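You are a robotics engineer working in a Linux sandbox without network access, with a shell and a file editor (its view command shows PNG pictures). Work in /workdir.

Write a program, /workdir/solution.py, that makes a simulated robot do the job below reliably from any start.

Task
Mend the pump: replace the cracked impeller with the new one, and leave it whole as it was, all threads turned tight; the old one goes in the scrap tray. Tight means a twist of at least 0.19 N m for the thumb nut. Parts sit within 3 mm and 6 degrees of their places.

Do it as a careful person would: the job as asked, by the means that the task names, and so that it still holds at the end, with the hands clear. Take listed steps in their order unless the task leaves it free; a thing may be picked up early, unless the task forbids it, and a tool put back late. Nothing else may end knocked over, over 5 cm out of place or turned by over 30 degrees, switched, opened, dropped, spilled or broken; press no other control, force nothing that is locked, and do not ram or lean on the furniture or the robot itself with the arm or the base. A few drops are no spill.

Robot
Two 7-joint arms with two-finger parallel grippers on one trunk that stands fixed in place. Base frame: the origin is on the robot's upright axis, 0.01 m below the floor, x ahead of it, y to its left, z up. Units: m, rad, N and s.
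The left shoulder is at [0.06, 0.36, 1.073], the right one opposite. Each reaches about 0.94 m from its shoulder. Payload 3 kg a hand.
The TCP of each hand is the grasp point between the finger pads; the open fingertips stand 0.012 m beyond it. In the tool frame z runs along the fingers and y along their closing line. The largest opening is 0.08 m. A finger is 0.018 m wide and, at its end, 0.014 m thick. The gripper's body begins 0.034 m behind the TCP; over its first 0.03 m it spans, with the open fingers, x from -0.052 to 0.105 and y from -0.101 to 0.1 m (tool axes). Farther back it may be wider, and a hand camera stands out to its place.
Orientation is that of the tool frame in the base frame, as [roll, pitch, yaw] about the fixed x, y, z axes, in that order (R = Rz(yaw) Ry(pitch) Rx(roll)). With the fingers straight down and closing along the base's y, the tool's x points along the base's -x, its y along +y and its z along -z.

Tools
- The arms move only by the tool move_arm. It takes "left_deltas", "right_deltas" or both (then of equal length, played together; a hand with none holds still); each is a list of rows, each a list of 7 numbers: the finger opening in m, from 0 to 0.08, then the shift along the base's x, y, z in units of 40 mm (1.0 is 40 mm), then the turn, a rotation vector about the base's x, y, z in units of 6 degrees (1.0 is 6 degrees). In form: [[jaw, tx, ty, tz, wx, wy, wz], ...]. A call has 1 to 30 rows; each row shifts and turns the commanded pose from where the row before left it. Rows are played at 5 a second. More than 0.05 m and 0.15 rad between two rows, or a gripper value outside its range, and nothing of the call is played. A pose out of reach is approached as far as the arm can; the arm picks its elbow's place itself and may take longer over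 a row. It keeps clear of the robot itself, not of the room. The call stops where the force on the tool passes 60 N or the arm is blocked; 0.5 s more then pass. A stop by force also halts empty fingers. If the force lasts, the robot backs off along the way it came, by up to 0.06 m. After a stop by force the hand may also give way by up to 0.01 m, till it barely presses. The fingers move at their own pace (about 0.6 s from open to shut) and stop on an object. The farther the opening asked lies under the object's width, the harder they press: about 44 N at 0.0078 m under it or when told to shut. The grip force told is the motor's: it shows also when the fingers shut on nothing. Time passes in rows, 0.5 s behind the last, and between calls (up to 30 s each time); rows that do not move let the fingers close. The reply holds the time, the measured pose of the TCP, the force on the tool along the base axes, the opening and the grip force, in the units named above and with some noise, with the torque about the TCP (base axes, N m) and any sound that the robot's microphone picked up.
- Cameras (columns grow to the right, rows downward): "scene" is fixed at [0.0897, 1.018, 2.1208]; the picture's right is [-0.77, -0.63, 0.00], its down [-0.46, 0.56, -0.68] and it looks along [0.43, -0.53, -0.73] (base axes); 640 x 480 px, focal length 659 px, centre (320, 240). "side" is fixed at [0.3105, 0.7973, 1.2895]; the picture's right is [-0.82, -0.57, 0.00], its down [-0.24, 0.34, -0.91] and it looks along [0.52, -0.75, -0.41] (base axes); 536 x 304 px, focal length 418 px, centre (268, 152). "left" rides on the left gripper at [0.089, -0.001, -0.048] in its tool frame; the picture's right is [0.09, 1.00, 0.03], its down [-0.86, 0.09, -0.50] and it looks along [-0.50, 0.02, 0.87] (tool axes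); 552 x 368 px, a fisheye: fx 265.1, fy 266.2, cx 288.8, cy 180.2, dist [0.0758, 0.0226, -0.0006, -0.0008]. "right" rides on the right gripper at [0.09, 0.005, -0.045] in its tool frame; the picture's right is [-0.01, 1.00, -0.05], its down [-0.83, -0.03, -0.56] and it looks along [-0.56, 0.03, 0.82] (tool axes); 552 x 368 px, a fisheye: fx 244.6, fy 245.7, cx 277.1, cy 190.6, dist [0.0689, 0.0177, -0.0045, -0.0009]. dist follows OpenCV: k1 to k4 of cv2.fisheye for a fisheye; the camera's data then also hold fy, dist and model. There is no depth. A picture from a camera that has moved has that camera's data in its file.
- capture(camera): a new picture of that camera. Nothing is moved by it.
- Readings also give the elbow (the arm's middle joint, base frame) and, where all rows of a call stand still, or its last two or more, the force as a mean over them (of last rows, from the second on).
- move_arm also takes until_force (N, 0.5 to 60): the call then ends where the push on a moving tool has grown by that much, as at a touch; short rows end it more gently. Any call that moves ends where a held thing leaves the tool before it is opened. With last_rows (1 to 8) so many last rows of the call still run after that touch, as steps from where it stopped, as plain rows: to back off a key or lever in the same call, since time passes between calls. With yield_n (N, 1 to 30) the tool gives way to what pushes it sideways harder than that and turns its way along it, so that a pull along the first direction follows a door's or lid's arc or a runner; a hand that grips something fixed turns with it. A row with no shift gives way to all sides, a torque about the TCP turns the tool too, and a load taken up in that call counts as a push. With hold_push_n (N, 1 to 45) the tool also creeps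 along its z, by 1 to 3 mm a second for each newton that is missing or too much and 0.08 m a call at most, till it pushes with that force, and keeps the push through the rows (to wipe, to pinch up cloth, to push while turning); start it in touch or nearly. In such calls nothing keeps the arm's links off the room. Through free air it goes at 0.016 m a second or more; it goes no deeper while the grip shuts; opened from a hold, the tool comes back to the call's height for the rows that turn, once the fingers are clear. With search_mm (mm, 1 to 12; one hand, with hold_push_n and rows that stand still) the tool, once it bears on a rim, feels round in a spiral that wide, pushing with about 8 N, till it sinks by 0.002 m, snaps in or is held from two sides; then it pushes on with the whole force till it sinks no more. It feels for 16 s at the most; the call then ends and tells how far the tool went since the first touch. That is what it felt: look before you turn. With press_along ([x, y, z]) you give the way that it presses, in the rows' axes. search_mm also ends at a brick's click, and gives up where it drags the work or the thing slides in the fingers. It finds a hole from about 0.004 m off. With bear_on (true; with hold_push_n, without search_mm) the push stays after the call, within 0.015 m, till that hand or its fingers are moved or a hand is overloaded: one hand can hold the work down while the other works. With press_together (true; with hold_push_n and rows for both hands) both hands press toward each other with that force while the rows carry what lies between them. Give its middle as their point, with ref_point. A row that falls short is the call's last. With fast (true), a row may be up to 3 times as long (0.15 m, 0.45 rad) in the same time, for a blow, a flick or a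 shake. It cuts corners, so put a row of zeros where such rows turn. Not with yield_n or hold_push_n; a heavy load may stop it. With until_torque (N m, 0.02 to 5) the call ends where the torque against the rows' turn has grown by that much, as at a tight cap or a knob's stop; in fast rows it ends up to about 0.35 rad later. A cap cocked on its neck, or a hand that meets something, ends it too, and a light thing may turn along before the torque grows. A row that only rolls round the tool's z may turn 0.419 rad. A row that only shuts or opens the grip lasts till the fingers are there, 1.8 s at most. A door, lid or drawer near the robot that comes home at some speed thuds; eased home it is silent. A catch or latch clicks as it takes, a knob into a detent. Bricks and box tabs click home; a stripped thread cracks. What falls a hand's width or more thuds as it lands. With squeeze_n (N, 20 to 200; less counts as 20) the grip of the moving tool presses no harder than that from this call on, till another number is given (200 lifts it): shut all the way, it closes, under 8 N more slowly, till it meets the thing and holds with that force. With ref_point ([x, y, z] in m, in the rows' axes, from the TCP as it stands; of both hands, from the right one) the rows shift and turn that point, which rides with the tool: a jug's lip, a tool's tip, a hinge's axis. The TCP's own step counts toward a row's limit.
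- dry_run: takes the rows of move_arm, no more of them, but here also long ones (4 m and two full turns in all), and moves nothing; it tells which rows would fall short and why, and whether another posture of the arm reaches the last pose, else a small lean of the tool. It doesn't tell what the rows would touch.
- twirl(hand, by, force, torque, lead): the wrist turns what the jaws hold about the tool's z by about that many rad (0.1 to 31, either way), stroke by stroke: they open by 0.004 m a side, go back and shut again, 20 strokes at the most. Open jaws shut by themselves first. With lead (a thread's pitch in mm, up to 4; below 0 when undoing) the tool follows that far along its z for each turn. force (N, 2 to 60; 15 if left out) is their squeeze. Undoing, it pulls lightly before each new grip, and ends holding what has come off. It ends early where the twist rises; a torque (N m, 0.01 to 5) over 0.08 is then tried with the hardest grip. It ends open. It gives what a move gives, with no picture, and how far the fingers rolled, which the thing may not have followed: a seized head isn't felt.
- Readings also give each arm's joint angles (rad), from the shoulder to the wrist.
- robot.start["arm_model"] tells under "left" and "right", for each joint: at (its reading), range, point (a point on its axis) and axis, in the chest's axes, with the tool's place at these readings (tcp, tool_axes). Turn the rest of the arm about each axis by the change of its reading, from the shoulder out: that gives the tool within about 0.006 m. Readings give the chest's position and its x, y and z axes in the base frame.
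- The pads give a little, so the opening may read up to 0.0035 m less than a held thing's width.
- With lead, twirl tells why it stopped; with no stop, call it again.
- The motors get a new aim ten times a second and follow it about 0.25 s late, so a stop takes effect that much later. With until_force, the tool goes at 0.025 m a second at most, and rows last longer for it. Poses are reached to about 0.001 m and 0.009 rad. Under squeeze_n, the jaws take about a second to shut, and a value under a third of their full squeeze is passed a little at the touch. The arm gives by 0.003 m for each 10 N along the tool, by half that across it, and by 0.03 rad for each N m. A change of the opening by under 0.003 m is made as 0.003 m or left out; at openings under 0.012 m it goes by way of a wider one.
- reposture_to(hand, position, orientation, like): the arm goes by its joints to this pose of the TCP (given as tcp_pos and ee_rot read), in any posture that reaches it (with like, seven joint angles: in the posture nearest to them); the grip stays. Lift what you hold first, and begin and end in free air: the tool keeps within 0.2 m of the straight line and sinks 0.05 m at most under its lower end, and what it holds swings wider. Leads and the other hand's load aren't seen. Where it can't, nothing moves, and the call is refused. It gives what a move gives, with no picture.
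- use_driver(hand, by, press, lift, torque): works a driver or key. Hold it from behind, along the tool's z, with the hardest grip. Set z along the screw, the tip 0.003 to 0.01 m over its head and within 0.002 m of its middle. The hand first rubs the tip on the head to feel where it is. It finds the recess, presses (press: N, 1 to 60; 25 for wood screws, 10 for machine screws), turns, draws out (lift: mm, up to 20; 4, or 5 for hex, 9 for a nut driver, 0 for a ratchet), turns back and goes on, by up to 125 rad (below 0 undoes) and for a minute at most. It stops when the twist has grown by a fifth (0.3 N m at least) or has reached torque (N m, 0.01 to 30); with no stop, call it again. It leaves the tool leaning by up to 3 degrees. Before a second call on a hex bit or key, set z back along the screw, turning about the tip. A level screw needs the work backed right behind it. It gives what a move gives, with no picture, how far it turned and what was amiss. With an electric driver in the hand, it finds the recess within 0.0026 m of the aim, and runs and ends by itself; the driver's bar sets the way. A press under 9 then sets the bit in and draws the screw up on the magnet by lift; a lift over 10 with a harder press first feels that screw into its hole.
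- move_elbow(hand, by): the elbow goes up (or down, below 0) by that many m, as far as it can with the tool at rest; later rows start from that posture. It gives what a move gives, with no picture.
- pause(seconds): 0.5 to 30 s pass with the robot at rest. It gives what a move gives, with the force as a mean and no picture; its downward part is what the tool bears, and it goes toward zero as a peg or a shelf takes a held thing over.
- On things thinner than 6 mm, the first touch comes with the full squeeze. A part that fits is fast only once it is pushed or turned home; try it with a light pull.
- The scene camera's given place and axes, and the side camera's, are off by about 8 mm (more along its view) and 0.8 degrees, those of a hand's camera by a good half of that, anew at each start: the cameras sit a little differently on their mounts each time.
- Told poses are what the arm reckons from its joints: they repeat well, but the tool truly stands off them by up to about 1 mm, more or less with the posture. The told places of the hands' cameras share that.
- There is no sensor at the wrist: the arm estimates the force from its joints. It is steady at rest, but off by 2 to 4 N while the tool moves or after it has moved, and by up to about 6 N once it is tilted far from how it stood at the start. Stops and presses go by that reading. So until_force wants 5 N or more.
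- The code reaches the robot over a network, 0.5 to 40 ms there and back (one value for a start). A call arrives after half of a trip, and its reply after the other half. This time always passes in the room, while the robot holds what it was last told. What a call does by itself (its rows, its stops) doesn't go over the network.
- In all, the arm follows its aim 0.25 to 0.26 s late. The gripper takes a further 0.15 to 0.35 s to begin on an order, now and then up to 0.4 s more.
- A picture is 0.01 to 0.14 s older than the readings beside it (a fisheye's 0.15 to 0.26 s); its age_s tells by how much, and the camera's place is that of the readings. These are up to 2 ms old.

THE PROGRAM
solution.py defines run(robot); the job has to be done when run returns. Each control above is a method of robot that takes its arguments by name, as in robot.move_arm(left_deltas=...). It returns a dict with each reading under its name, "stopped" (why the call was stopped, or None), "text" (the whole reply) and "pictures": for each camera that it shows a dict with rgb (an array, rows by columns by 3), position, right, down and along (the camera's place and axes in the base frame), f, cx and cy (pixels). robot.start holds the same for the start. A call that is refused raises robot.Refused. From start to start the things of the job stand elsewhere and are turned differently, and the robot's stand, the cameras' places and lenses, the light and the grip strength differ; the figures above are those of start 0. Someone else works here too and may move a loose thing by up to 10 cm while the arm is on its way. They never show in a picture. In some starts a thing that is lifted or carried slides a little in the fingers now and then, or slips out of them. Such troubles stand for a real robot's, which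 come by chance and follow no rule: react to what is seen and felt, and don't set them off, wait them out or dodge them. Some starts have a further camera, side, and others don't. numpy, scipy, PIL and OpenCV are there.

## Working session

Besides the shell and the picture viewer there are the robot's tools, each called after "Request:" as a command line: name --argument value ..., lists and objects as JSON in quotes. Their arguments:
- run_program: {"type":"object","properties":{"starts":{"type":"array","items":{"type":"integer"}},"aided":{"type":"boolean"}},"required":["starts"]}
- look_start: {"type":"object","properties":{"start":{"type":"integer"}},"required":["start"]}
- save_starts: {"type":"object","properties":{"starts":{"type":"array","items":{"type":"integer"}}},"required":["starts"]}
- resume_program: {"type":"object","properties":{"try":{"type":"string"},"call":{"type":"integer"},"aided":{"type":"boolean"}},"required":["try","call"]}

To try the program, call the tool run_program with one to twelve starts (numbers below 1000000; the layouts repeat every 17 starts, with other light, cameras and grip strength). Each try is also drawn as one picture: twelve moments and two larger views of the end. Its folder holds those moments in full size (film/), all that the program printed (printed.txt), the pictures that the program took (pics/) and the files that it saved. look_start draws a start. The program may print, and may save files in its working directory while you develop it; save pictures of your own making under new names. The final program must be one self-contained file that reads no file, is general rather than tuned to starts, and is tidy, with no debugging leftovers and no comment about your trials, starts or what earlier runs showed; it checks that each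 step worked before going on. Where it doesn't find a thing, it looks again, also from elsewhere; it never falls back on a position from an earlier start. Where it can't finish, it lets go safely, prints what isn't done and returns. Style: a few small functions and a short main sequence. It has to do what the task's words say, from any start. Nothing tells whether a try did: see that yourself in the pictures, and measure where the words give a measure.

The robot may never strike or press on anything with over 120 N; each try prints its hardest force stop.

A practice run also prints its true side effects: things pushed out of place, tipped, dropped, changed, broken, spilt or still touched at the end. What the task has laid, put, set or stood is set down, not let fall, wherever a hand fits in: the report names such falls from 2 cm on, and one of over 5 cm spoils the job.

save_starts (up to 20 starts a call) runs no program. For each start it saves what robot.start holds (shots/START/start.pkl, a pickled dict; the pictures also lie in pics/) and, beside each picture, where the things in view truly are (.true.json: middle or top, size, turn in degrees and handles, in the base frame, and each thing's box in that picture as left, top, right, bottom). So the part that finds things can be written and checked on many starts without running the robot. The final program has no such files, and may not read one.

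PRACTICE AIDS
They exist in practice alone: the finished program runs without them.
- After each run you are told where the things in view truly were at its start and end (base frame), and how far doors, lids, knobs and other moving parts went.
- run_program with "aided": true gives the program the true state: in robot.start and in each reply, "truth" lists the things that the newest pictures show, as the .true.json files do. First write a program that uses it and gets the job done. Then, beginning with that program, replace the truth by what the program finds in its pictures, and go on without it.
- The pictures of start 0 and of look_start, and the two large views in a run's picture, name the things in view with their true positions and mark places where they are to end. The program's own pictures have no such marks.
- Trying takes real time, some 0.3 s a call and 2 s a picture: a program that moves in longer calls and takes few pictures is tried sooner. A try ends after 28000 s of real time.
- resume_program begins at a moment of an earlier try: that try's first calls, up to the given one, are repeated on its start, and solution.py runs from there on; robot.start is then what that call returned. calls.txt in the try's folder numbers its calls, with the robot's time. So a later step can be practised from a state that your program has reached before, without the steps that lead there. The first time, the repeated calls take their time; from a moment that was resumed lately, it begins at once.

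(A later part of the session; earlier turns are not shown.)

```bash
cd /workdir/dev; cat p1_motion.py p2_vision.py
```

```text
"""Replace a pump's cracked impeller: nuts off, cover off, swap, cover on, nuts tight.

A pose is [x, y, z, tilt about x, tilt about y, yaw]: first the yaw, then the tilt.
A hand with no tilt points straight down; at yaw 0 its camera is on the robot's side.
"""
from collections import namedtuple
from itertools import cycle, product

import cv2
import numpy as np
from scipy.spatial import ConvexHull
from scipy.spatial.transform import Rotation

UP = np.array([0.0, 0.0, 1.0])


class Trouble(Exception):
    """A step cannot be completed."""


# ---------------------------------------------------------------- poses

def pose_at(point, yaw=0.0, tilt=(0.0, 0.0)):
    return np.array([*point[:3], *tilt[:2], yaw], float)


def raised(pose, height):
    return pose + [0, 0, height, 0, 0, 0]


def turned(pose, angle):
    return pose + [0, 0, 0, 0, 0, angle]


def heading(yaw):
    return np.array([np.cos(yaw), np.sin(yaw), 0.0])


def unit(vectors):
    return vectors / (np.linalg.norm(vectors, axis=-1, keepdims=True) + 1e-12)


def wrap(angle, period=2 * np.pi):
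    return (angle + period / 2) % period - period / 2


def rotation(vector):
    return cv2.Rodrigues(np.float64(vector))[0]


def axes_of(pose):
    return rotation([pose[3], pose[4], 0]) @ rotation([0, 0, pose[5]])


def pose_from(point, axes):
    swing = np.array([-axes[1, 2], axes[0, 2], 0])
    sine = np.linalg.norm(swing)
    tilt = (swing / sine if sine > 1e-9 else heading(0)) * np.arctan2(sine, axes[2, 2])
    rest = rotation(-tilt) @ axes
    return pose_at(point, np.arctan2(rest[1, 0], rest[0, 0]), tilt)


def compose(outer, inner):
    axes = axes_of(outer)
    return pose_from(outer[:3] + axes @ inner[:3], axes @ axes_of(inner))


def inverse(pose):
    axes = axes_of(pose).T
    return pose_from(-axes @ pose[:3], axes)


def leaned(pose, angle):
    """Turned about its own y axis: for a hand that is the closing line, and the camera comes on top."""
    return compose(pose, pose_at(0 * UP, 0, [0, angle]))


def placed(points, pose):
    return points @ axes_of(pose).T + pose[:3]


def local(points, pose):
    return (points - pose[:3]) @ axes_of(pose)


def tilt_of(pose):
    return np.hypot(pose[3], pose[4])


def apart(a, b):
    """Level distance between two points or poses."""
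    return np.hypot(a[0] - b[0], a[1] - b[1])


# ---------------------------------------------------------------- shapes

class Solid:
    """A convex, upright piece of a thing. A flat one stands for the rim of a face or of a hole."""

    def __init__(self, plan, low, high, colour):
        self.plan, self.low, self.high, self.colour = np.array(plan), low, high, colour
        self.corners = np.array([[x, y, z] for z in {low, high} for x, y in plan])
        self.middle = self.corners.mean(axis=0)
        self.planes = np.unique(ConvexHull(self.corners).equations.round(7), axis=0) if high > low else None

    def changed(self, scale=(1, 1, 1), shift=(0, 0, 0)):
        low, high = np.array([self.low, self.high]) * scale[2] + shift[2]
        return Solid(self.plan * scale[:2] + shift[:2], low, high, self.colour)

    def hides(self, points, eye):
        start = points @ self.planes[:, :3].T + self.planes[:, 3] + 1e-4
        slope = (eye - points) @ self.planes[:, :3].T + 1e-12
        return np.where(slope < 0, -start / slope, 0).max(axis=1) < np.where(slope > 0, -start / slope, 1).min(axis=1)

    def outline(self, eye):
        """Points of the outline as seen from the eye, and the outline's direction at each."""
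        sight = unit(self.middle - eye)
        rays = (self.corners - eye) @ rotation(np.pi * unit(sight + UP + [1e-6, 0, 0]))
        ring = self.corners[cv2.convexHull(np.float32(rays[:, :2] / rays[:, 2:]), returnPoints=False)[:, 0]]
        sides = np.roll(ring, -1, axis=0) - ring
        ends = np.cumsum(np.linalg.norm(sides, axis=1))
        way = np.linspace(0, ends[-1], int(160 * np.sqrt(ends[-1])) + 2)[1:-1]
        side = np.searchsorted(ends, way)
        along = unit(sides[side])
        return ring[side] + sides[side] - along * (ends[side] - way)[:, None], along


def drum(radius, low, high, colour=None, x=0.0):
    return Solid([radius * heading(a)[:2] + [x, 0] for a in np.radians(np.arange(0, 360, 10))], low, high, colour)


def rim(radius, height, x=0.0):
    return drum(radius, height, height, x=x)


def block(length, width, low, high, colour=None, x=0.0, y=0.0):
    return Solid(np.array([[-1, -1], [1, -1], [1, 1], [-1, 1]]) * [length / 2, width / 2] + [x, y], low, high, colour)


def corners_of(shape):
    return np.vstack([solid.corners for solid in shape])


# Proportions of the things; their real size is measured. The housing's origin is the middle of its flange.
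STUD_OFFSET, STUD_HEIGHT, PLATE_HEIGHT, FLANGE_HEIGHT, CHAMBER_DEPTH = 0.0521, 0.0187, 0.0059, 0.079, 0.020
BOARD_THICKNESS, TRAY_FLOOR, TRAY_HEIGHT = 0.01, 0.004, 0.026
STUDS = [drum(0.0029, 0, 0.018, x=x) for x in (-STUD_OFFSET, STUD_OFFSET)]
HOUSING = [block(0.1337, 0.0824, -0.0047, 0, "dark"), rim(0.0333, 0), *STUDS]
UNDER_FLANGE = [block(0.158, 0.12, -FLANGE_HEIGHT, -0.073), block(0.096, 0.064, -0.073, -0.005),
                block(0.05, 0.04, -0.026, -0.005, y=0.052)]
COVER = [block(0.1337, 0.0824, 0.0007, PLATE_HEIGHT, "pale"), drum(0.0192, PLATE_HEIGHT, 0.038), rim(0.013, 0.038),
         rim(0.013, 0.0007)]
NUT = [drum(0.0128, 0.0057, 0.016, "brass"), drum(0.0072, 0, 0.0057, "brass"), rim(0.003, 0.016), rim(0.003, 0)]


def impeller_shape(colour):
    return [drum(0.0276, 0, 0.0035, colour), drum(0.0088, 0.0166, 0.0355, colour), rim(0.0088, 0.0355), rim(0.003, 0)]


# ---------------------------------------------------------------- pictures

# Hue (middle and spread in degrees), then the ranges of saturation and of brightness beside the table's.
COLOURS = {
    "blue": (220, 32, 0.25, 1.0, 0.08, 9.0),
    "red": (355, 22, 0.45, 1.0, 0.15, 9.0),
    "brass": (47, 22, 0.25, 1.0, 0.12, 9.0),
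    "brown": (27, 17, 0.25, 1.0, 0.04, 1.2),
    "pale": (0, 180, 0.0, 0.27, 0.45, 9.0),
    "dark": (0, 180, 0.0, 0.42, 0.01, 0.7),
}


def has_colour(rgb, name):
    hue, spread, dullest, richest, darkest, brightest = COLOURS[name]
    h, s, v = cv2.split(cv2.cvtColor(np.maximum(rgb, 1e-3), cv2.COLOR_RGB2HSV))
    glare = (v > 1.15) & (name == "brass")
    return glare | (abs(wrap(h - hue, 360)) <= spread) & (s >= dullest) & (s <= richest) & (v > darkest) & (v < brightest)


class View:
    """A picture of a hand's fisheye camera. The mount corrects the camera's told place and axes."""

    def __init__(self, picture, hand, opening, mount):
        self.picture, self.hand, self.mount = picture, axes_of(hand), mount
        self.blinds = [(block(0.022, 0.02, -0.013, 0.03, y=side * (opening / 2 + 0.0095)), hand) for side in (-1, 1)]
        rgb = cv2.GaussianBlur(np.float32(picture["rgb"]), (0, 0), 0.7)
        light, dull = rgb.max(axis=2), rgb.min(axis=2)
        whiteness = 2 * dull - light
        self.rgb = rgb / np.maximum(np.median(rgb[whiteness >= np.percentile(whiteness, 75)], axis=0), 1)

    def eye(self, change=np.zeros(6)):
        return self.picture["position"] + self.hand @ (self.mount + change)[:3]

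    def project(self, points, change=np.zeros(6)):
        lens = self.picture
        turn = rotation(self.hand @ (self.mount + change)[3:])
        rays = (points - self.eye(change)) @ (turn @ np.transpose([lens["right"], lens["down"], lens["along"]]))
        aside = np.hypot(rays[..., :1], rays[..., 1:2]) + 1e-12
        angle = np.minimum(np.arctan2(aside, rays[..., 2:]), 1.5)
        bent = angle * np.polyval([*lens["dist"][::-1], 1], angle ** 2)
        return rays[..., :2] * bent / aside * [lens["f"], lens["fy"]] + [lens["cx"], lens["cy"]]

    def sample(self, pixels):
        return cv2.remap(self.rgb, np.float32(pixels), None, cv2.INTER_CUBIC)

    def from_above(self, grid, height):
        return self.sample(self.project(grid + height * UP))

    def shows(self, points, blinds):
        pixels = self.project(points)
        inside = np.all((pixels > 6) & (pixels < np.subtract(self.rgb.shape[1::-1], 7)), axis=1)
        hidden = [solid.hides(local(points, pose), local(self.eye(), pose))
                  for solid, pose in self.blinds + blinds if solid.planes is not None]
        return inside & ~np.any(hidden, axis=0)


class Match:
    """The visible outline of a shape in a view, and for each of its points the likeliest edge within span pixels."""

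    def __init__(self, view, shape, pose, span):
        outlines = [solid.outline(local(view.eye(), pose)) for solid in shape]
        points, along = (np.vstack(column) for column in zip(*outlines))
        pixels = view.project(placed(points, pose))
        along = unit(view.project(placed(points + 1e-4 * along, pose)) - pixels)
        inward = along[:, ::-1] * [-1, 1]
        steps = np.arange(-span - 0.75, span + 0.8, 0.25)
        across = pixels[:, None] + inward[:, None] * steps[:, None]
        before, middle, after = (view.sample(across + along[:, None] * k) for k in (-1.5, 0, 1.5))
        profile = (before + middle + after) / 3
        slope = np.linalg.norm(profile[:, 4:] - profile[:, :-4], axis=2)
        slant = np.linalg.norm(after - before, axis=2)[:, 3:-3] / 3
        peaks = (slope[:, 1:-1] > np.maximum(slope[:, 2:], slope[:, :-2])) * np.maximum(slope[:, 1:-1] - 2.5 * slant, 0)
        peaks /= profile.mean(axis=(1, 2))[:, None] + 0.3
        merit = peaks * np.exp(-(steps[3:-3] / span) ** 2)
        self.view, self.points, self.pixels, self.inward = view, points, pixels, inward
        self.colours = np.repeat([solid.colour for solid in shape], [len(outline[0]) for outline in outlines])
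        self.visible = view.shows(placed(points, pose), [(solid, pose) for solid in shape])
        self.count = max(self.visible.sum(), len(points) / 4)
        self.offset = steps[3:-3][merit.argmax(axis=1)]
        self.weight = self.visible * np.clip((peaks[np.arange(len(points)), merit.argmax(axis=1)] - 0.008) / 0.025, 0, 1)

    def likeness(self):
        """From 0 to 1: how much of the outline has the right colour within, and an edge or that colour's end on it."""
        bands = self.view.sample(np.array([self.pixels + depth * self.inward for depth in (3, 1.5, -2)]))
        within, near, outside = np.any([has_colour(bands, name) & (self.colours == name) for name in COLOURS], axis=0) & self.visible
        on_edge = np.maximum(self.weight * np.exp(-(self.offset / 1.2) ** 4), 0.6 * (near & ~outside))
        return on_edge.sum() / self.count * within.sum() / (np.sum(self.visible & self.colours.astype(bool)) + 1)


def nudged(pose, change):
    return pose_from(pose[:3] + change[:3], rotation(change[3:6]) @ axes_of(pose))


def best_change(matches, pose, freedom, change, tolerance):
    """One step toward the change of pose (6), size (3) and camera mount (6) that lays outlines on their edges."""
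    def misses(change):
        moved = nudged(pose, change)
        return np.concatenate([np.sum((m.view.project(placed(m.points * (1 + change[6:9]), moved), change[9:])
                                       - m.pixels) * m.inward, axis=1) - m.offset for m in matches])

    ways = np.eye(15)[np.flatnonzero(freedom)] * np.pad(freedom, (0, 15 - len(freedom)))
    miss = misses(change)
    slopes = np.array([misses(change + 1e-3 * way) - miss for way in ways]) / 1e-3
    weighted = slopes * np.concatenate([m.weight for m in matches]) / (tolerance ** 2 + miss ** 2) / 9
    pull = weighted @ miss + ways @ change / np.sum(ways ** 2, axis=1)
    return change - np.linalg.solve(weighted @ slopes.T + np.eye(len(ways)), pull) @ ways


Sighting = namedtuple("Sighting", "pose likeness evidence")
CERTAIN, SURE, LIKELY, MAYBE = 0.68, 0.5, 0.4, 0.3


def doubt(shape, pose):
    """Much is pale, and among the many tilted poses one may suit by chance; it needs that much more likeness."""
    return 0.1 * (shape[0].colour == "pale" and tilt_of(pose) > 0.25)


def fit(shape, pose, views, freedom, spans=(8, 5, 3, 2, 2)):
    """The pose near this one that suits the views best. Freedom tells how far each of its numbers may be off."""
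    change = np.zeros(15)
    for span in spans:
        matches = [Match(view, shape, nudged(pose, change), span) for view in views]
        for tolerance in (span / 2, span / 4):
            change = best_change(matches, pose, freedom, change, tolerance)
    pose = nudged(pose, change)
    matches = [Match(view, shape, pose, 3) for view in views]
    likeness, count = np.average([m.likeness() for m in matches], weights=[m.count for m in matches], returned=True)
    return Sighting(pose, likeness, (likeness - doubt(shape, pose) - MAYBE) * count)


def likeliest(sightings):
    return max(sightings, key=lambda seen: seen.evidence, default=Sighting(None, 0, -np.inf))


# ---------------------------------------------------------------- searching a picture

CELL = 0.002


def grid_round(point, half_x, half_y, cell=CELL):
    x, y = np.meshgrid(np.arange(-half_x, half_x + cell / 2, cell), np.arange(-half_y, half_y + cell / 2, cell))
    return np.dstack([x + point[0], y + point[1], 0 * x])


def edge_field(image):
    """Two maps that tell the direction of edges, whichever side is the brighter."""
    gx, gy = (np.atleast_3d(cv2.Sobel(image, cv2.CV_32F, *order)) for order in ((1, 0), (0, 1)))
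    total = np.sum(gx * gx + gy * gy, axis=2) + 0.005
    return np.sum(gx * gx - gy * gy, axis=2) / total, np.sum(2 * gx * gy, axis=2) / total


def top_face_scores(solid, image, yaws):
    """For each yaw, a map of how much the image looks like the solid's top face there."""
    field = edge_field(image)
    colour = np.float32(has_colour(image, solid.colour)) if solid.colour else np.ones_like(field[0])
    half = int(np.linalg.norm(solid.plan, axis=1).max() / CELL) + 4
    if solid.colour in ("brass", "brown"):  # wide stretches of these are wood
        colour = cv2.morphologyEx(colour, cv2.MORPH_TOPHAT, np.ones((2 * half, 2 * half)))
    for yaw in yaws:
        corners = solid.plan @ axes_of(pose_at(UP, yaw))[:2, :2].T / CELL + half
        face = cv2.fillConvexPoly(np.zeros((2 * half + 1,) * 2, np.float32), np.int32(corners * 16), 1, shift=4)
        face = cv2.GaussianBlur(face, (0, 0), 0.7)
        border = edge_field(face / 5)
        edges = sum(cv2.filter2D(a, -1, b) for a, b in zip(field, border)) / np.sum(np.square(border))
        yield np.maximum(edges + 0.1, 0) * cv2.filter2D(colour, -1, face / face.sum())


def candidates(shape, view, grid, level, yaws, count):
    """(score, pose) of the places on this level where the view looks most like the upright shape."""
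    scores = 1
    for solid in shape:
        if np.ptp(solid.plan, axis=0).min() > 0.02 and solid.high >= shape[0].high:
            scores = scores * np.array(list(top_face_scores(solid, view.from_above(grid, level + solid.high), yaws)))
    for _ in range(count):
        yaw, row, column = np.unravel_index(scores.argmax(), scores.shape)
        if scores.max() > 1e-4:
            yield scores.max(), pose_at(grid[row, column] + level * UP, yaws[yaw])
        scores[:, np.linalg.norm(grid - grid[row, column], axis=2) < 0.02] = 0


def postures(shape, upright, eye):
    """Ways in which the shape may lie tumbled and yet show where the upright one does."""
    sight = placed(shape[0].middle, upright) - eye
    for tilt, way in [(0, 0), (180, 0), *product((25, 55, 90, 125, 150), range(0, 360, 45))]:
        pose = pose_at(0 * UP, upright[5], np.radians(tilt) * heading(upright[5] + np.radians(way)))
        middle = placed(shape[0].middle, pose)
        height = upright[2] + middle[2] - placed(corners_of(shape), pose)[:, 2].min()
        yield pose + pose_at(eye + sight * (height - eye[2]) / sight[2] - middle)


def largest_patch(mask):
    _, labels = cv2.connectedComponents(np.uint8(mask))
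    return mask & (labels == np.bincount(labels[mask], minlength=1).argmax())


def rectangle(points, level):
    """Pose and half sides of the least rectangle round the points, with x along its short side."""
    middle, sides, angle = cv2.minAreaRect(np.float32(points[:, :2]))
    return pose_at([*middle, level], np.radians(wrap(angle + 90 * (sides[0] > sides[1]), 180))), np.sort(sides) / 2
```

```bash
cd /workdir/dev; cat p3_arm.py p4_bench.py
```

```text
# ---------------------------------------------------------------- one arm

FINGERS_DOWN = np.diag([-1.0, 1.0, -1.0])
FINGERTIP, WIDE_OPEN, HARDEST, TOUCH = 0.012, 0.08, 200, 6
WRIST_BACK, WRIST_ASIDE, ARM_LENGTH = 0.207, 0.088, 0.719


class Arm:
    """The aim is the pose last commanded; the hold is the pose of the load relative to the hand."""

    def __init__(self, robot, side):
        self.robot, self.side, self.reply = robot, side, robot.start
        model = robot.start["arm_model"][side]
        self.shoulder = np.add(robot.start["chest position"], model["point"][0])
        self.mid_roll = np.mean(model["range"][6]) * np.sign(model["axis"][6][2])
        self.aim, self.jaw, self.mount = self.pose, WIDE_OPEN, np.zeros(6)
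        self.load, self.hold = None, None

    def read(self, name):
        return np.array(self.reply[f"{self.side}_{name}"])

    @property
    def pose(self):
        axes = Rotation.from_euler("xyz", self.read("ee_rot")).as_matrix() @ FINGERS_DOWN
        return self.unwound(pose_from(self.read("tcp_pos"), axes))

    def station(self, ahead, inward, yaw=0.0):
        """A pose high above the table, told from the shoulder."""
        side = -np.sign(self.shoulder[1])
        return pose_at(self.shoulder + [ahead, inward * side, 0.09], yaw * side)

    def bearing(self, point):
        return np.arctan2(point[1] - self.shoulder[1], point[0] - self.shoulder[0])

    def roll(self, pose):
        """How far the last joint is from the middle of its range."""
        return wrap(pose[5] - self.bearing(pose) - self.mid_roll)

    def unwound(self, pose):
        return pose_at(pose, self.bearing(pose) + self.mid_roll + self.roll(pose), pose[3:5])

    def slack(self, pose):
        """Reach that is left at this pose."""
        back = axes_of(pose)[:, 2]
        wrist = pose[:3] + WRIST_BACK * back - self.shoulder
        return ARM_LENGTH - np.hypot(np.linalg.norm(wrist - back * (wrist @ back)) - WRIST_ASIDE, wrist @ back)

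    def reaches(self, pose):
        outward = -axes_of(pose)[:, 2] @ heading(self.bearing(pose))
        return (self.slack(pose) > 0.006 and abs(self.roll(pose)) < 2.6
                and outward < min(1.4 * apart(pose, self.shoulder), 0.77))

    def within_reach(self, pose):
        for _ in range(3):
            pose = pose + pose_at(heading(self.bearing(pose)) * min(self.slack(pose) - 0.005, 0))
        return pose

    def row_to(self, jaw, pose):
        shift = np.round(pose[:3], 4) - np.round(self.aim[:3], 4)
        turn = Rotation.from_matrix(axes_of(pose) @ axes_of(self.aim).T).as_rotvec()
        self.jaw, self.aim = jaw, pose
        return [float(number) for number in (jaw, *shift / 0.04, *turn / np.radians(6))]

    def play(self, stops, **options):
        """Run through (jaw, pose) stops, a row each. Tells whether it ended short of the last."""
        for first in range(0, len(stops), 30):
            rows = [self.row_to(*stop) for stop in stops[first:first + 30]]
            try:
                self.reply = self.robot.move_arm(**{f"{self.side}_deltas": rows}, **options)
            except self.robot.Refused as refusal:
                self.aim = self.pose
                raise Trouble(f"a move was refused ({refusal})") from refusal
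            short = self.reply["stopped"] or "out of reach" in self.reply["text"] or "search_mm" in options
            if short:
                self.aim = self.pose
            if self.load and not self.holds(self.load):
                part, self.load = self.load, None
                part.pose = compose(self.pose, self.hold)
                raise Trouble(f"the {part.name} slipped out of the fingers")
            if short:
                return True
        return False

    def move(self, *goals, step=0.035, **options):
        poses = [self.aim]
        for goal in map(self.unwound, (*goals, goals[-1])):
            way = goal - poses[-1]
            rows = max(np.linalg.norm(way[:3]) / step, np.linalg.norm(way[3:]) / 0.13, 1)
            poses.extend(np.linspace(poses[-1], goal, int(np.ceil(rows)) + 1)[1:])
        return self.play([(self.jaw, pose) for pose in poses[1:]], **options)

    def follow(self, path):
        if self.move(*map(self.within_reach, path)) and self.reply["stopped"]:
            raise Trouble(f"the {self.side} arm was stopped on its way")

    def travel(self, goal, ceiling):
        """Up to the ceiling, across, and down to the goal, with a short halt in each corner."""
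        up, across = (raised(pose, max(ceiling - pose[2], 0)) for pose in (self.aim, goal))
        self.follow([up, up, across, across, goal])

    def settle(self, goal, tolerance):
        """Move to the goal and take out what the joints fall short by."""
        if self.move(goal, step=0.01, until_force=3 * TOUCH) and self.reply["stopped"]:
            raise Trouble(f"something is in the way of the {self.side} hand")
        for _ in range(4):
            miss = self.unwound(goal) - self.pose
            if np.linalg.norm(miss * [1, 1, 0.3, 0.02, 0.02, 0.02]) < tolerance:
                break
            if np.linalg.norm(miss * [1, 1, 1, 0.1, 0.1, 0.1]) > 0.008:
                raise Trouble(f"the {self.side} arm doesn't reach its goal")
            self.move(self.aim + 0.7 * miss)

    def lower(self, goal, beyond=0.0, back=UP):
        """Go down to a touch and tell how far short of the goal it came. An early touch is tried twice."""
        for _ in range(2):
            way = back * ((self.aim - goal)[:3] @ back + beyond)
            self.move(self.aim - pose_at(way), step=0.002, until_force=TOUCH)
            short = (self.pose - goal)[:3] @ back
            if short < 0.002:
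                break
        return short

    def grip(self, jaw):
        self.play([(min(jaw, WIDE_OPEN), self.aim)], squeeze_n=HARDEST)

    def holds(self, part):
        return abs(self.read("width") - part.grip_width + 0.001) < 0.004 and self.read("grip_force") > 5

    def look(self):
        picture = self.robot.capture(camera=self.side)["pictures"][self.side]
        return View(picture, self.pose, float(self.read("width")), self.mount)


# ---------------------------------------------------------------- the workplace

class Part:
    """A thing on the bench. Its seat is its place on the housing; its views are those that last showed it."""

    def __init__(self, name, shape, handle=(0.0, 0.0), seat=0 * UP, mounted=False):
        self.name, self.shape, self.handle, self.seat = name, shape, np.array(handle), np.array(seat)
        self.pose, self.views, self.grasps_tried, self.mounted, self.tight = None, [], [], mounted, False
        self.round = len(shape[0].plan) > 4

    def resize(self, scale):
        self.shape = [solid.changed(scale) for solid in self.shape]
        self.handle, self.seat = self.handle * scale[1:], self.seat * scale

    @property
    def radius(self):
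        return np.linalg.norm(self.shape[0].plan[0])

    @property
    def tumbled(self):
        """Then it is taken by its rim rather than by its handle."""
        return self.round and tilt_of(self.pose) > 1.2

    @property
    def grip_width(self):
        return 2 * self.radius if self.tumbled else self.handle[0]

    @property
    def grip_height(self):
        return self.shape[0].middle[2] if self.tumbled else self.handle[1]

    def foot(self, pose):
        """The height of its lowest point at this pose."""
        return placed(corners_of(self.shape), pose)[:, 2].min()


class Bench:
    """What is known of the workplace. The first arm is the one that works on the pump."""

    def __init__(self, robot):
        self.arms = [Arm(robot, "left"), Arm(robot, "right")]
        self.board, self.board_half, self.pump_home, self.scale = None, None, None, np.ones(3)
        self.pump, self.tray = Part("pump", HOUSING), Part("scrap tray", [block(0.1, 0.1, 0, TRAY_HEIGHT)])
        self.cover = Part("cover", COVER, (0.0384, 0.026), mounted=True)
        self.nuts = [Part(name, NUT, (0.0255, 0.013), [x, 0, PLATE_HEIGHT], mounted=True)
                     for name, x in (("left nut", -STUD_OFFSET), ("right nut", STUD_OFFSET))]
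        self.old = Part("cracked impeller", impeller_shape("brown"), (0.0176, 0.0335), -CHAMBER_DEPTH * UP, mounted=True)
        self.new = Part("new impeller", impeller_shape("pale"), (0.0176, 0.0335), -CHAMBER_DEPTH * UP)
        self.pump_parts = [self.cover, *self.nuts, self.old, self.new]
        self.side_steps = cycle([1.0, 1.4, 0.7, 1.2, -0.6])

    @property
    def ceiling(self):
        """The height at which a hand passes over everything on the board."""
        return self.arms[0].station(0, 0)[2] if self.board is None else self.board[2] + 0.15 * self.scale[2]

    def resize(self, scale):
        self.scale = self.scale * scale
        for part in (self.pump, *self.pump_parts):
            part.resize(scale)

    def call(self, arm):
        """Make room for this arm by parking the other."""
        for other in self.arms:
            if other is not arm and apart(other.aim, other.station(0.36, -0.12)) > 0.02:
                other.travel(other.station(0.36, -0.12), self.ceiling)
        return arm

    def seat_of(self, part):
        return compose(self.pump.pose, pose_at(part.seat))

    def shape_of(self, part):
        """What shows of a thing from above."""
        if part is not self.pump or not self.cover.mounted:
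            return part.shape
        return self.cover.shape + [solid.changed(shift=nut.seat) for nut in self.nuts if nut.mounted for solid in nut.shape[::2]]

    def loose(self, but):
        return [part for part in (*self.pump_parts, self.tray) if not part.mounted and part.pose is not None and part is not but]

    def off_board(self, points):
        """How far the points lie outside the board's edge; below 0 within it."""
        return np.max(abs(local(points, self.board)[..., :2]) - self.board_half, axis=-1)

    def in_tray(self, part, pose):
        middle = local(placed(part.shape[0].middle, pose), self.tray.pose)
        return np.all(abs(middle) < [*self.tray.shape[0].plan[2] - part.radius / 3, TRAY_HEIGHT + 0.01])

    def floor(self, points, inset=0.0):
        return self.board[2] - BOARD_THICKNESS * (self.off_board(points) > -inset)


# ---------------------------------------------------------------- finding things

LOOKOUTS = [(0.54, 0.12, 0.0), (0.5, 0.42, 0.2), (0.68, 0.1, 0.9), (0.4, 0.2, 0.0), (0.55, 0.42, -0.9)]
HALF_TURN = np.radians(np.arange(-180, 0, 7.5))
ANYHOW = [0.01, 0.01, 0.012, 0.25, 0.25, 0.25]
NEARLY = [0.005, 0.005, 0.003, 0.06, 0.06, 0.1]
LEVEL = [0.005, 0.005, 0, 0, 0, 0.05]


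def overviews(bench, arms):
    for lookout, arm in product(LOOKOUTS, arms):
        bench.call(arm).travel(arm.station(*lookout), bench.ceiling)
        yield arm.look()


def hover(bench, arm, point, yaw):
    """Look down at a point; from higher up where it lies beyond the arm's reach."""
    pose = arm.within_reach(pose_at([*point[:2], bench.ceiling + 0.01], yaw))
    arm.jaw = WIDE_OPEN
    bench.call(arm).travel(raised(pose, min(1.5 * apart(pose, point), 0.2)), bench.ceiling)
    return arm.look()


def outline_board(bench, views, levels):
    """The blue board lies at the level where the views agree best on its outline."""
    grid = grid_round([0.75, 0], 0.45, 0.8, 0.005)

    def patches(level):
        images = [view.from_above(grid, level) for view in views]
        masks = [largest_patch(has_colour(image, "blue")) for image in images]
        either = np.any(masks, axis=0)
        return np.all(masks, axis=0).sum() / (np.sum(either & (np.min(images, axis=(0, 3)) > 0.03)) + 100), level, either

    agreement, level, mask = max(map(patches, levels), key=lambda result: result[0])
    if agreement > 0.25:
        bench.board, bench.board_half = rectangle(grid[mask], level)


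def sight_tray(bench, view, grid):
    """The tray stands where it is red from the board up to the rim."""
    reds = [has_colour(view.from_above(grid, bench.board[2] + height), "red") for height in (TRAY_FLOOR, TRAY_HEIGHT)]
    points = grid[largest_patch(np.all(reds, axis=0) & (bench.off_board(grid) < 0.16))]
    if len(points) * CELL ** 2 < 0.004:
        return likeliest([])
    pose, half = rectangle(points, bench.floor(points.mean(axis=0)))
    bench.tray.shape = [block(*2 * half, 0, TRAY_HEIGHT - TRAY_FLOOR)]
    return Sighting(pose, (ConvexHull(points[:, :2]).volume / np.prod(2 * half)) ** 5, len(points))


def sight_pump(bench, views, grid, levels, yaws=HALF_TURN):
    shape = bench.shape_of(bench.pump)
    poses = [pose for view, level in product(views, levels) for _, pose in candidates(shape, view, grid, level, yaws, 2)]
    return likeliest(fit(shape, pose, views, [0.01, 0.01, 0.012 * (len(levels) > 1), 0, 0, 0.1], (5, 3, 2))
                     for pose in poses if bench.off_board(pose[:3]) < 0.03)


def sight_part(bench, part, views, grid, hints=()):
    """Search the table and the top of the pump for a part, however it lies. Hints are poses that it may well have."""
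    layers = [(grid, bench.board[2] - BOARD_THICKNESS / 3), (grid_round(bench.pump.pose, 0.08, 0.08), bench.pump.pose[2])]
    yaws, spans = [0] if part.round else HALF_TURN, np.geomspace(620 * part.radius, 4, 4)
    twins = [bench.seat_of(nut) if nut.mounted else nut.pose for nut in bench.nuts if nut is not part and part in bench.nuts]

    def plausible(pose):
        return (local(pose[:3], bench.board)[0] < bench.board_half[0] + 0.03
                and all(np.linalg.norm((pose - twin)[:3]) > 0.018 for twin in twins))

    def sunk(pose):
        corners = placed(corners_of(part.shape), pose)
        return len(views) > 1 and np.max(bench.floor(corners, 0.01) - corners[:, 2]) > 0.0035

    def possible(sightings):
        return [seen for seen in sightings if plausible(seen.pose) and not sunk(seen.pose)]

    places = [place for view, layer in product(views, layers) for place in candidates(part.shape, view, *layer, yaws, 6)]
    found = possible(fit(part.shape, hint, views, NEARLY) for hint in (bench.seat_of(part), *hints))
    for _, upright in sorted((place for place in places if plausible(place[1])), key=lambda place: -place[0])[:6]:
        rough = [fit(part.shape, pose, views, ANYHOW, spans) for pose in postures(part.shape, upright, views[0].eye())]
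        rough.sort(key=lambda seen: (sunk(seen.pose), -seen.evidence))
        found += possible(fit(part.shape, seen.pose, views, ANYHOW, (4, 3, 2, 2)) for seen in rough[:6])
        if likeliest(found).likeness > CERTAIN:
            break
    return likeliest(found)


def sight(bench, part, views, grid, hints=()):
    if part is bench.tray:
        return sight_tray(bench, views[0], grid)
    if part is bench.pump:
        return sight_pump(bench, views, grid, [part.pose[2]])
    return sight_part(bench, part, views, grid, hints)


def guesses(bench, arms, part):
    """For each arm, where the thing may be: where it last was, at its seat, or where its like shows from high above."""
    for arm in arms:
        if not arm.mount.any():
            calibrate(bench, arm, [0.001, 0.001, 0, 0, 0, 0.01, 0, 0, 0])
        if part.pose is not None:
            yield arm, part.pose
        if part in bench.pump_parts:
            yield arm, bench.seat_of(part)
        for view in overviews(bench, [arm]):
            seen = sight(bench, part, [view], grid_round(bench.board[:3] - [0.1, 0, 0], *(bench.board_half + [0.18, 0.2])))
            if seen.likeness > MAYBE:
                yield arm, seen.pose


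def look_over(bench, arm, part, guess):
    """Look for a thing near a guess, facing the pump if that is close by. If it has stirred, look from two sides."""
    yaw, to_pump = arm.bearing(guess), bench.pump.pose - guess
    if 0.05 < apart(guess, bench.pump.pose) < 0.12:
        yaw += np.clip(wrap(np.arctan2(to_pump[1], to_pump[0]) - yaw), -1, 1)
    part.views = [hover(bench, arm, guess, yaw)]
    if part in bench.pump_parts:
        seen = fit(part.shape, guess, part.views, NEARLY)
        if guess is part.pose and seen.likeness > CERTAIN and np.linalg.norm((seen.pose - guess)[:3]) < 0.003:
            return seen
        part.views.append(hover(bench, arm, guess, yaw + np.sign(arm.mid_roll) * next(bench.side_steps)))
    return sight(bench, part, part.views, grid_round(guess, 0.14, 0.14), [guess])


def locate(bench, arms, part):
    for arm, guess in guesses(bench, arms, part):
        for _ in range(2):
            seen = look_over(bench, arm, part, guess)
            if seen.likeness < MAYBE:
                break
            convincing = seen.likeness > LIKELY + doubt(part.shape, seen.pose) or part is bench.old and bench.in_tray(part, seen.pose)
            if convincing and apart(seen.pose, guess) < 0.03:
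                level = tilt_of(seen.pose) * part.radius < 0.0015
                part.pose = pose_at(seen.pose, seen.pose[5]) if level else seen.pose
                return
            guess = seen.pose
    raise Trouble(f"the {part.name} can't be found")


def confirm_pump(bench, view):
    """Note exactly where the pump stands."""
    seen = fit(bench.shape_of(bench.pump), bench.pump.pose, [view], LEVEL)
    if seen.likeness < LIKELY:
        raise Trouble("the pump isn't where it was")
    bench.pump.pose = seen.pose


def working_yaw(bench, part):
    """The hand's yaw at the pump: for a nut the fingers close across the line of the studs, else along it."""
    if part not in bench.nuts:
        return bench.pump.pose[5] + np.pi / 2
    return min((turned(bench.pump.pose, half) for half in (0, np.pi)), key=lambda pose: abs(bench.arms[0].roll(pose)))[5]


def inspect(bench, part):
    """Look where a part is now, and whether that is its seat."""
    arm = bench.arms[0]
    if not bench.pump.views:
        locate(bench, [arm], bench.pump)
    if part.mounted:
        view = hover(bench, arm, bench.seat_of(part), working_yaw(bench, part))
        confirm_pump(bench, view)
        part.pose, likeness, _ = fit(part.shape, bench.seat_of(part), [view], [0.001, 0.001, 0.0003], (4, 3, 2))
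        if likeness > LIKELY and apart(part.pose, bench.seat_of(part)) < 0.002:
            return
    locate(bench, bench.arms, part)
    off = local(part.pose[:3], bench.seat_of(part))
    part.mounted = np.hypot(*off[:2]) < 0.003 and abs(off[2]) < 0.009 and tilt_of(part.pose) < 0.1
    part.tight = part.tight and part.mounted and off[2] < 0.003


# ---------------------------------------------------------------- measuring the pump

def survey(bench):
    """Find the board and the pump from high above, and give the pump to the nearer arm."""
    views = []
    for view in overviews(bench, bench.arms[::-1]):
        views = [*views[-1:], view]
        if len(views) == 2:
            outline_board(bench, views, np.arange(0.55, 0.95, 0.005))
        if bench.board is not None:
            levels = bench.board[2] + FLANGE_HEIGHT + np.array([-0.025, 0, 0.025])
            grid = grid_round(bench.board, *(bench.board_half + 0.05))
            seen = likeliest(sight_pump(bench, [each], grid, levels) for each in views)
            if seen.likeness > SURE:
                bench.pump.pose, bench.pump.views = pose_at([*seen.pose[:2], levels[1]], seen.pose[5]), views
                bench.arms.sort(key=lambda arm: apart(arm.shoulder, seen.pose))
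                return
    raise Trouble("the pump can't be found")


def matches_round_pump(bench, arm):
    """The pump's edges in pictures from several sides."""
    pump, matches = bench.pump, []
    swing = np.sign(arm.mid_roll) * (1.0 if arm is bench.arms[0] else 0.4)
    for turn, aside, height in ((0.2, 0, 0.16), (-0.8, 0.03, 0.1), (0.3, -0.04, 0.1), (1.3, 0, 0.09), (2.1, 0, 0.14)):
        yaw = arm.bearing(pump.pose) + turn * swing
        goal = pose_at(pump.pose[:3] + aside * heading(yaw + np.pi / 2) + height * UP, yaw)
        bench.call(arm).travel(goal, bench.ceiling)
        view = arm.look()
        seen = sight_pump(bench, [view], grid_round(pump.pose, 0.12, 0.12), pump.pose[2] + np.linspace(-0.04, 0.04, 9),
                          pump.pose[5] + np.array([-0.06, 0, 0.06]))
        if seen.likeness > SURE:
            matches.append(Match(view, bench.shape_of(pump), seen.pose, 3))
    if len(matches) < 3:
        raise Trouble("the pump can't be seen well enough")
    return matches


def calibrate(bench, arm, freedom):
    """Work out how the camera sits on the hand, and the pump's pose and size as far as they are free."""
    pump, matches = bench.pump, matches_round_pump(bench, arm)
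    for tolerances in ((30, 15, 8, 4, 2, 1), (1, 0.5), (0.5, 0.5)):
        change = np.zeros(15)
        for tolerance in tolerances:
            change = best_change(matches, pump.pose, [*freedom, *[0.005] * 3, *[0.008] * 3], change, tolerance)
        pump.pose = nudged(pump.pose, change)
        bench.resize(1 + np.array([change[6:8].mean(), change[6:8].mean(), change[8]]))
        arm.mount += change[9:]
        matches = [Match(match.view, bench.shape_of(pump), pump.pose, 2.5) for match in matches]
    if min(match.likeness() for match in matches) < SURE:
        arm.mount[:] = 0
        raise Trouble("the pictures of the pump don't agree")


def feel_height(bench, arm):
    """Touch the top of the cover's tube, which tells how high the camera sits on the hand."""
    pump = bench.pump
    top = pose_at(pump.pose[:3] + (bench.cover.shape[1].high + FINGERTIP) * UP, arm.bearing(pump.pose))
    arm.jaw = 0.02
    arm.travel(raised(top, 0.025), bench.ceiling)
    error = arm.lower(top, 0.018)
    if not -0.016 < error < 0.018:
        raise Trouble("the pump isn't felt where it was seen")
    arm.mount[2] += error
    pump.pose = raised(pump.pose, error)
    arm.move(raised(top, 0.025))


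def take_stock(bench, pump):
    """Find and measure the pump, then note where the board and the loose things are."""
    bench.resize(1 / bench.scale)
    survey(bench)
    arm = bench.arms[0]
    calibrate(bench, arm, [0.05, 0.05, 0.05, 0, 0, 0.3, 0.1, 0.1, 0.1])
    feel_height(bench, arm)
    bench.board[2] = pump.pose[2] - FLANGE_HEIGHT * bench.scale[2]
    arm.jaw = WIDE_OPEN
    arm.travel(pose_at(bench.board[:3] + [-0.06, 0, 0.3]), bench.ceiling)
    view = arm.look()
    outline_board(bench, [view], [bench.board[2]])
    for part in (bench.new, bench.tray):
        part.pose = sight(bench, part, [view], grid_round(bench.board, *(bench.board_half + 0.1))).pose
        locate(bench, bench.arms, part)
    bench.pump_home = pump.pose
    return True
```

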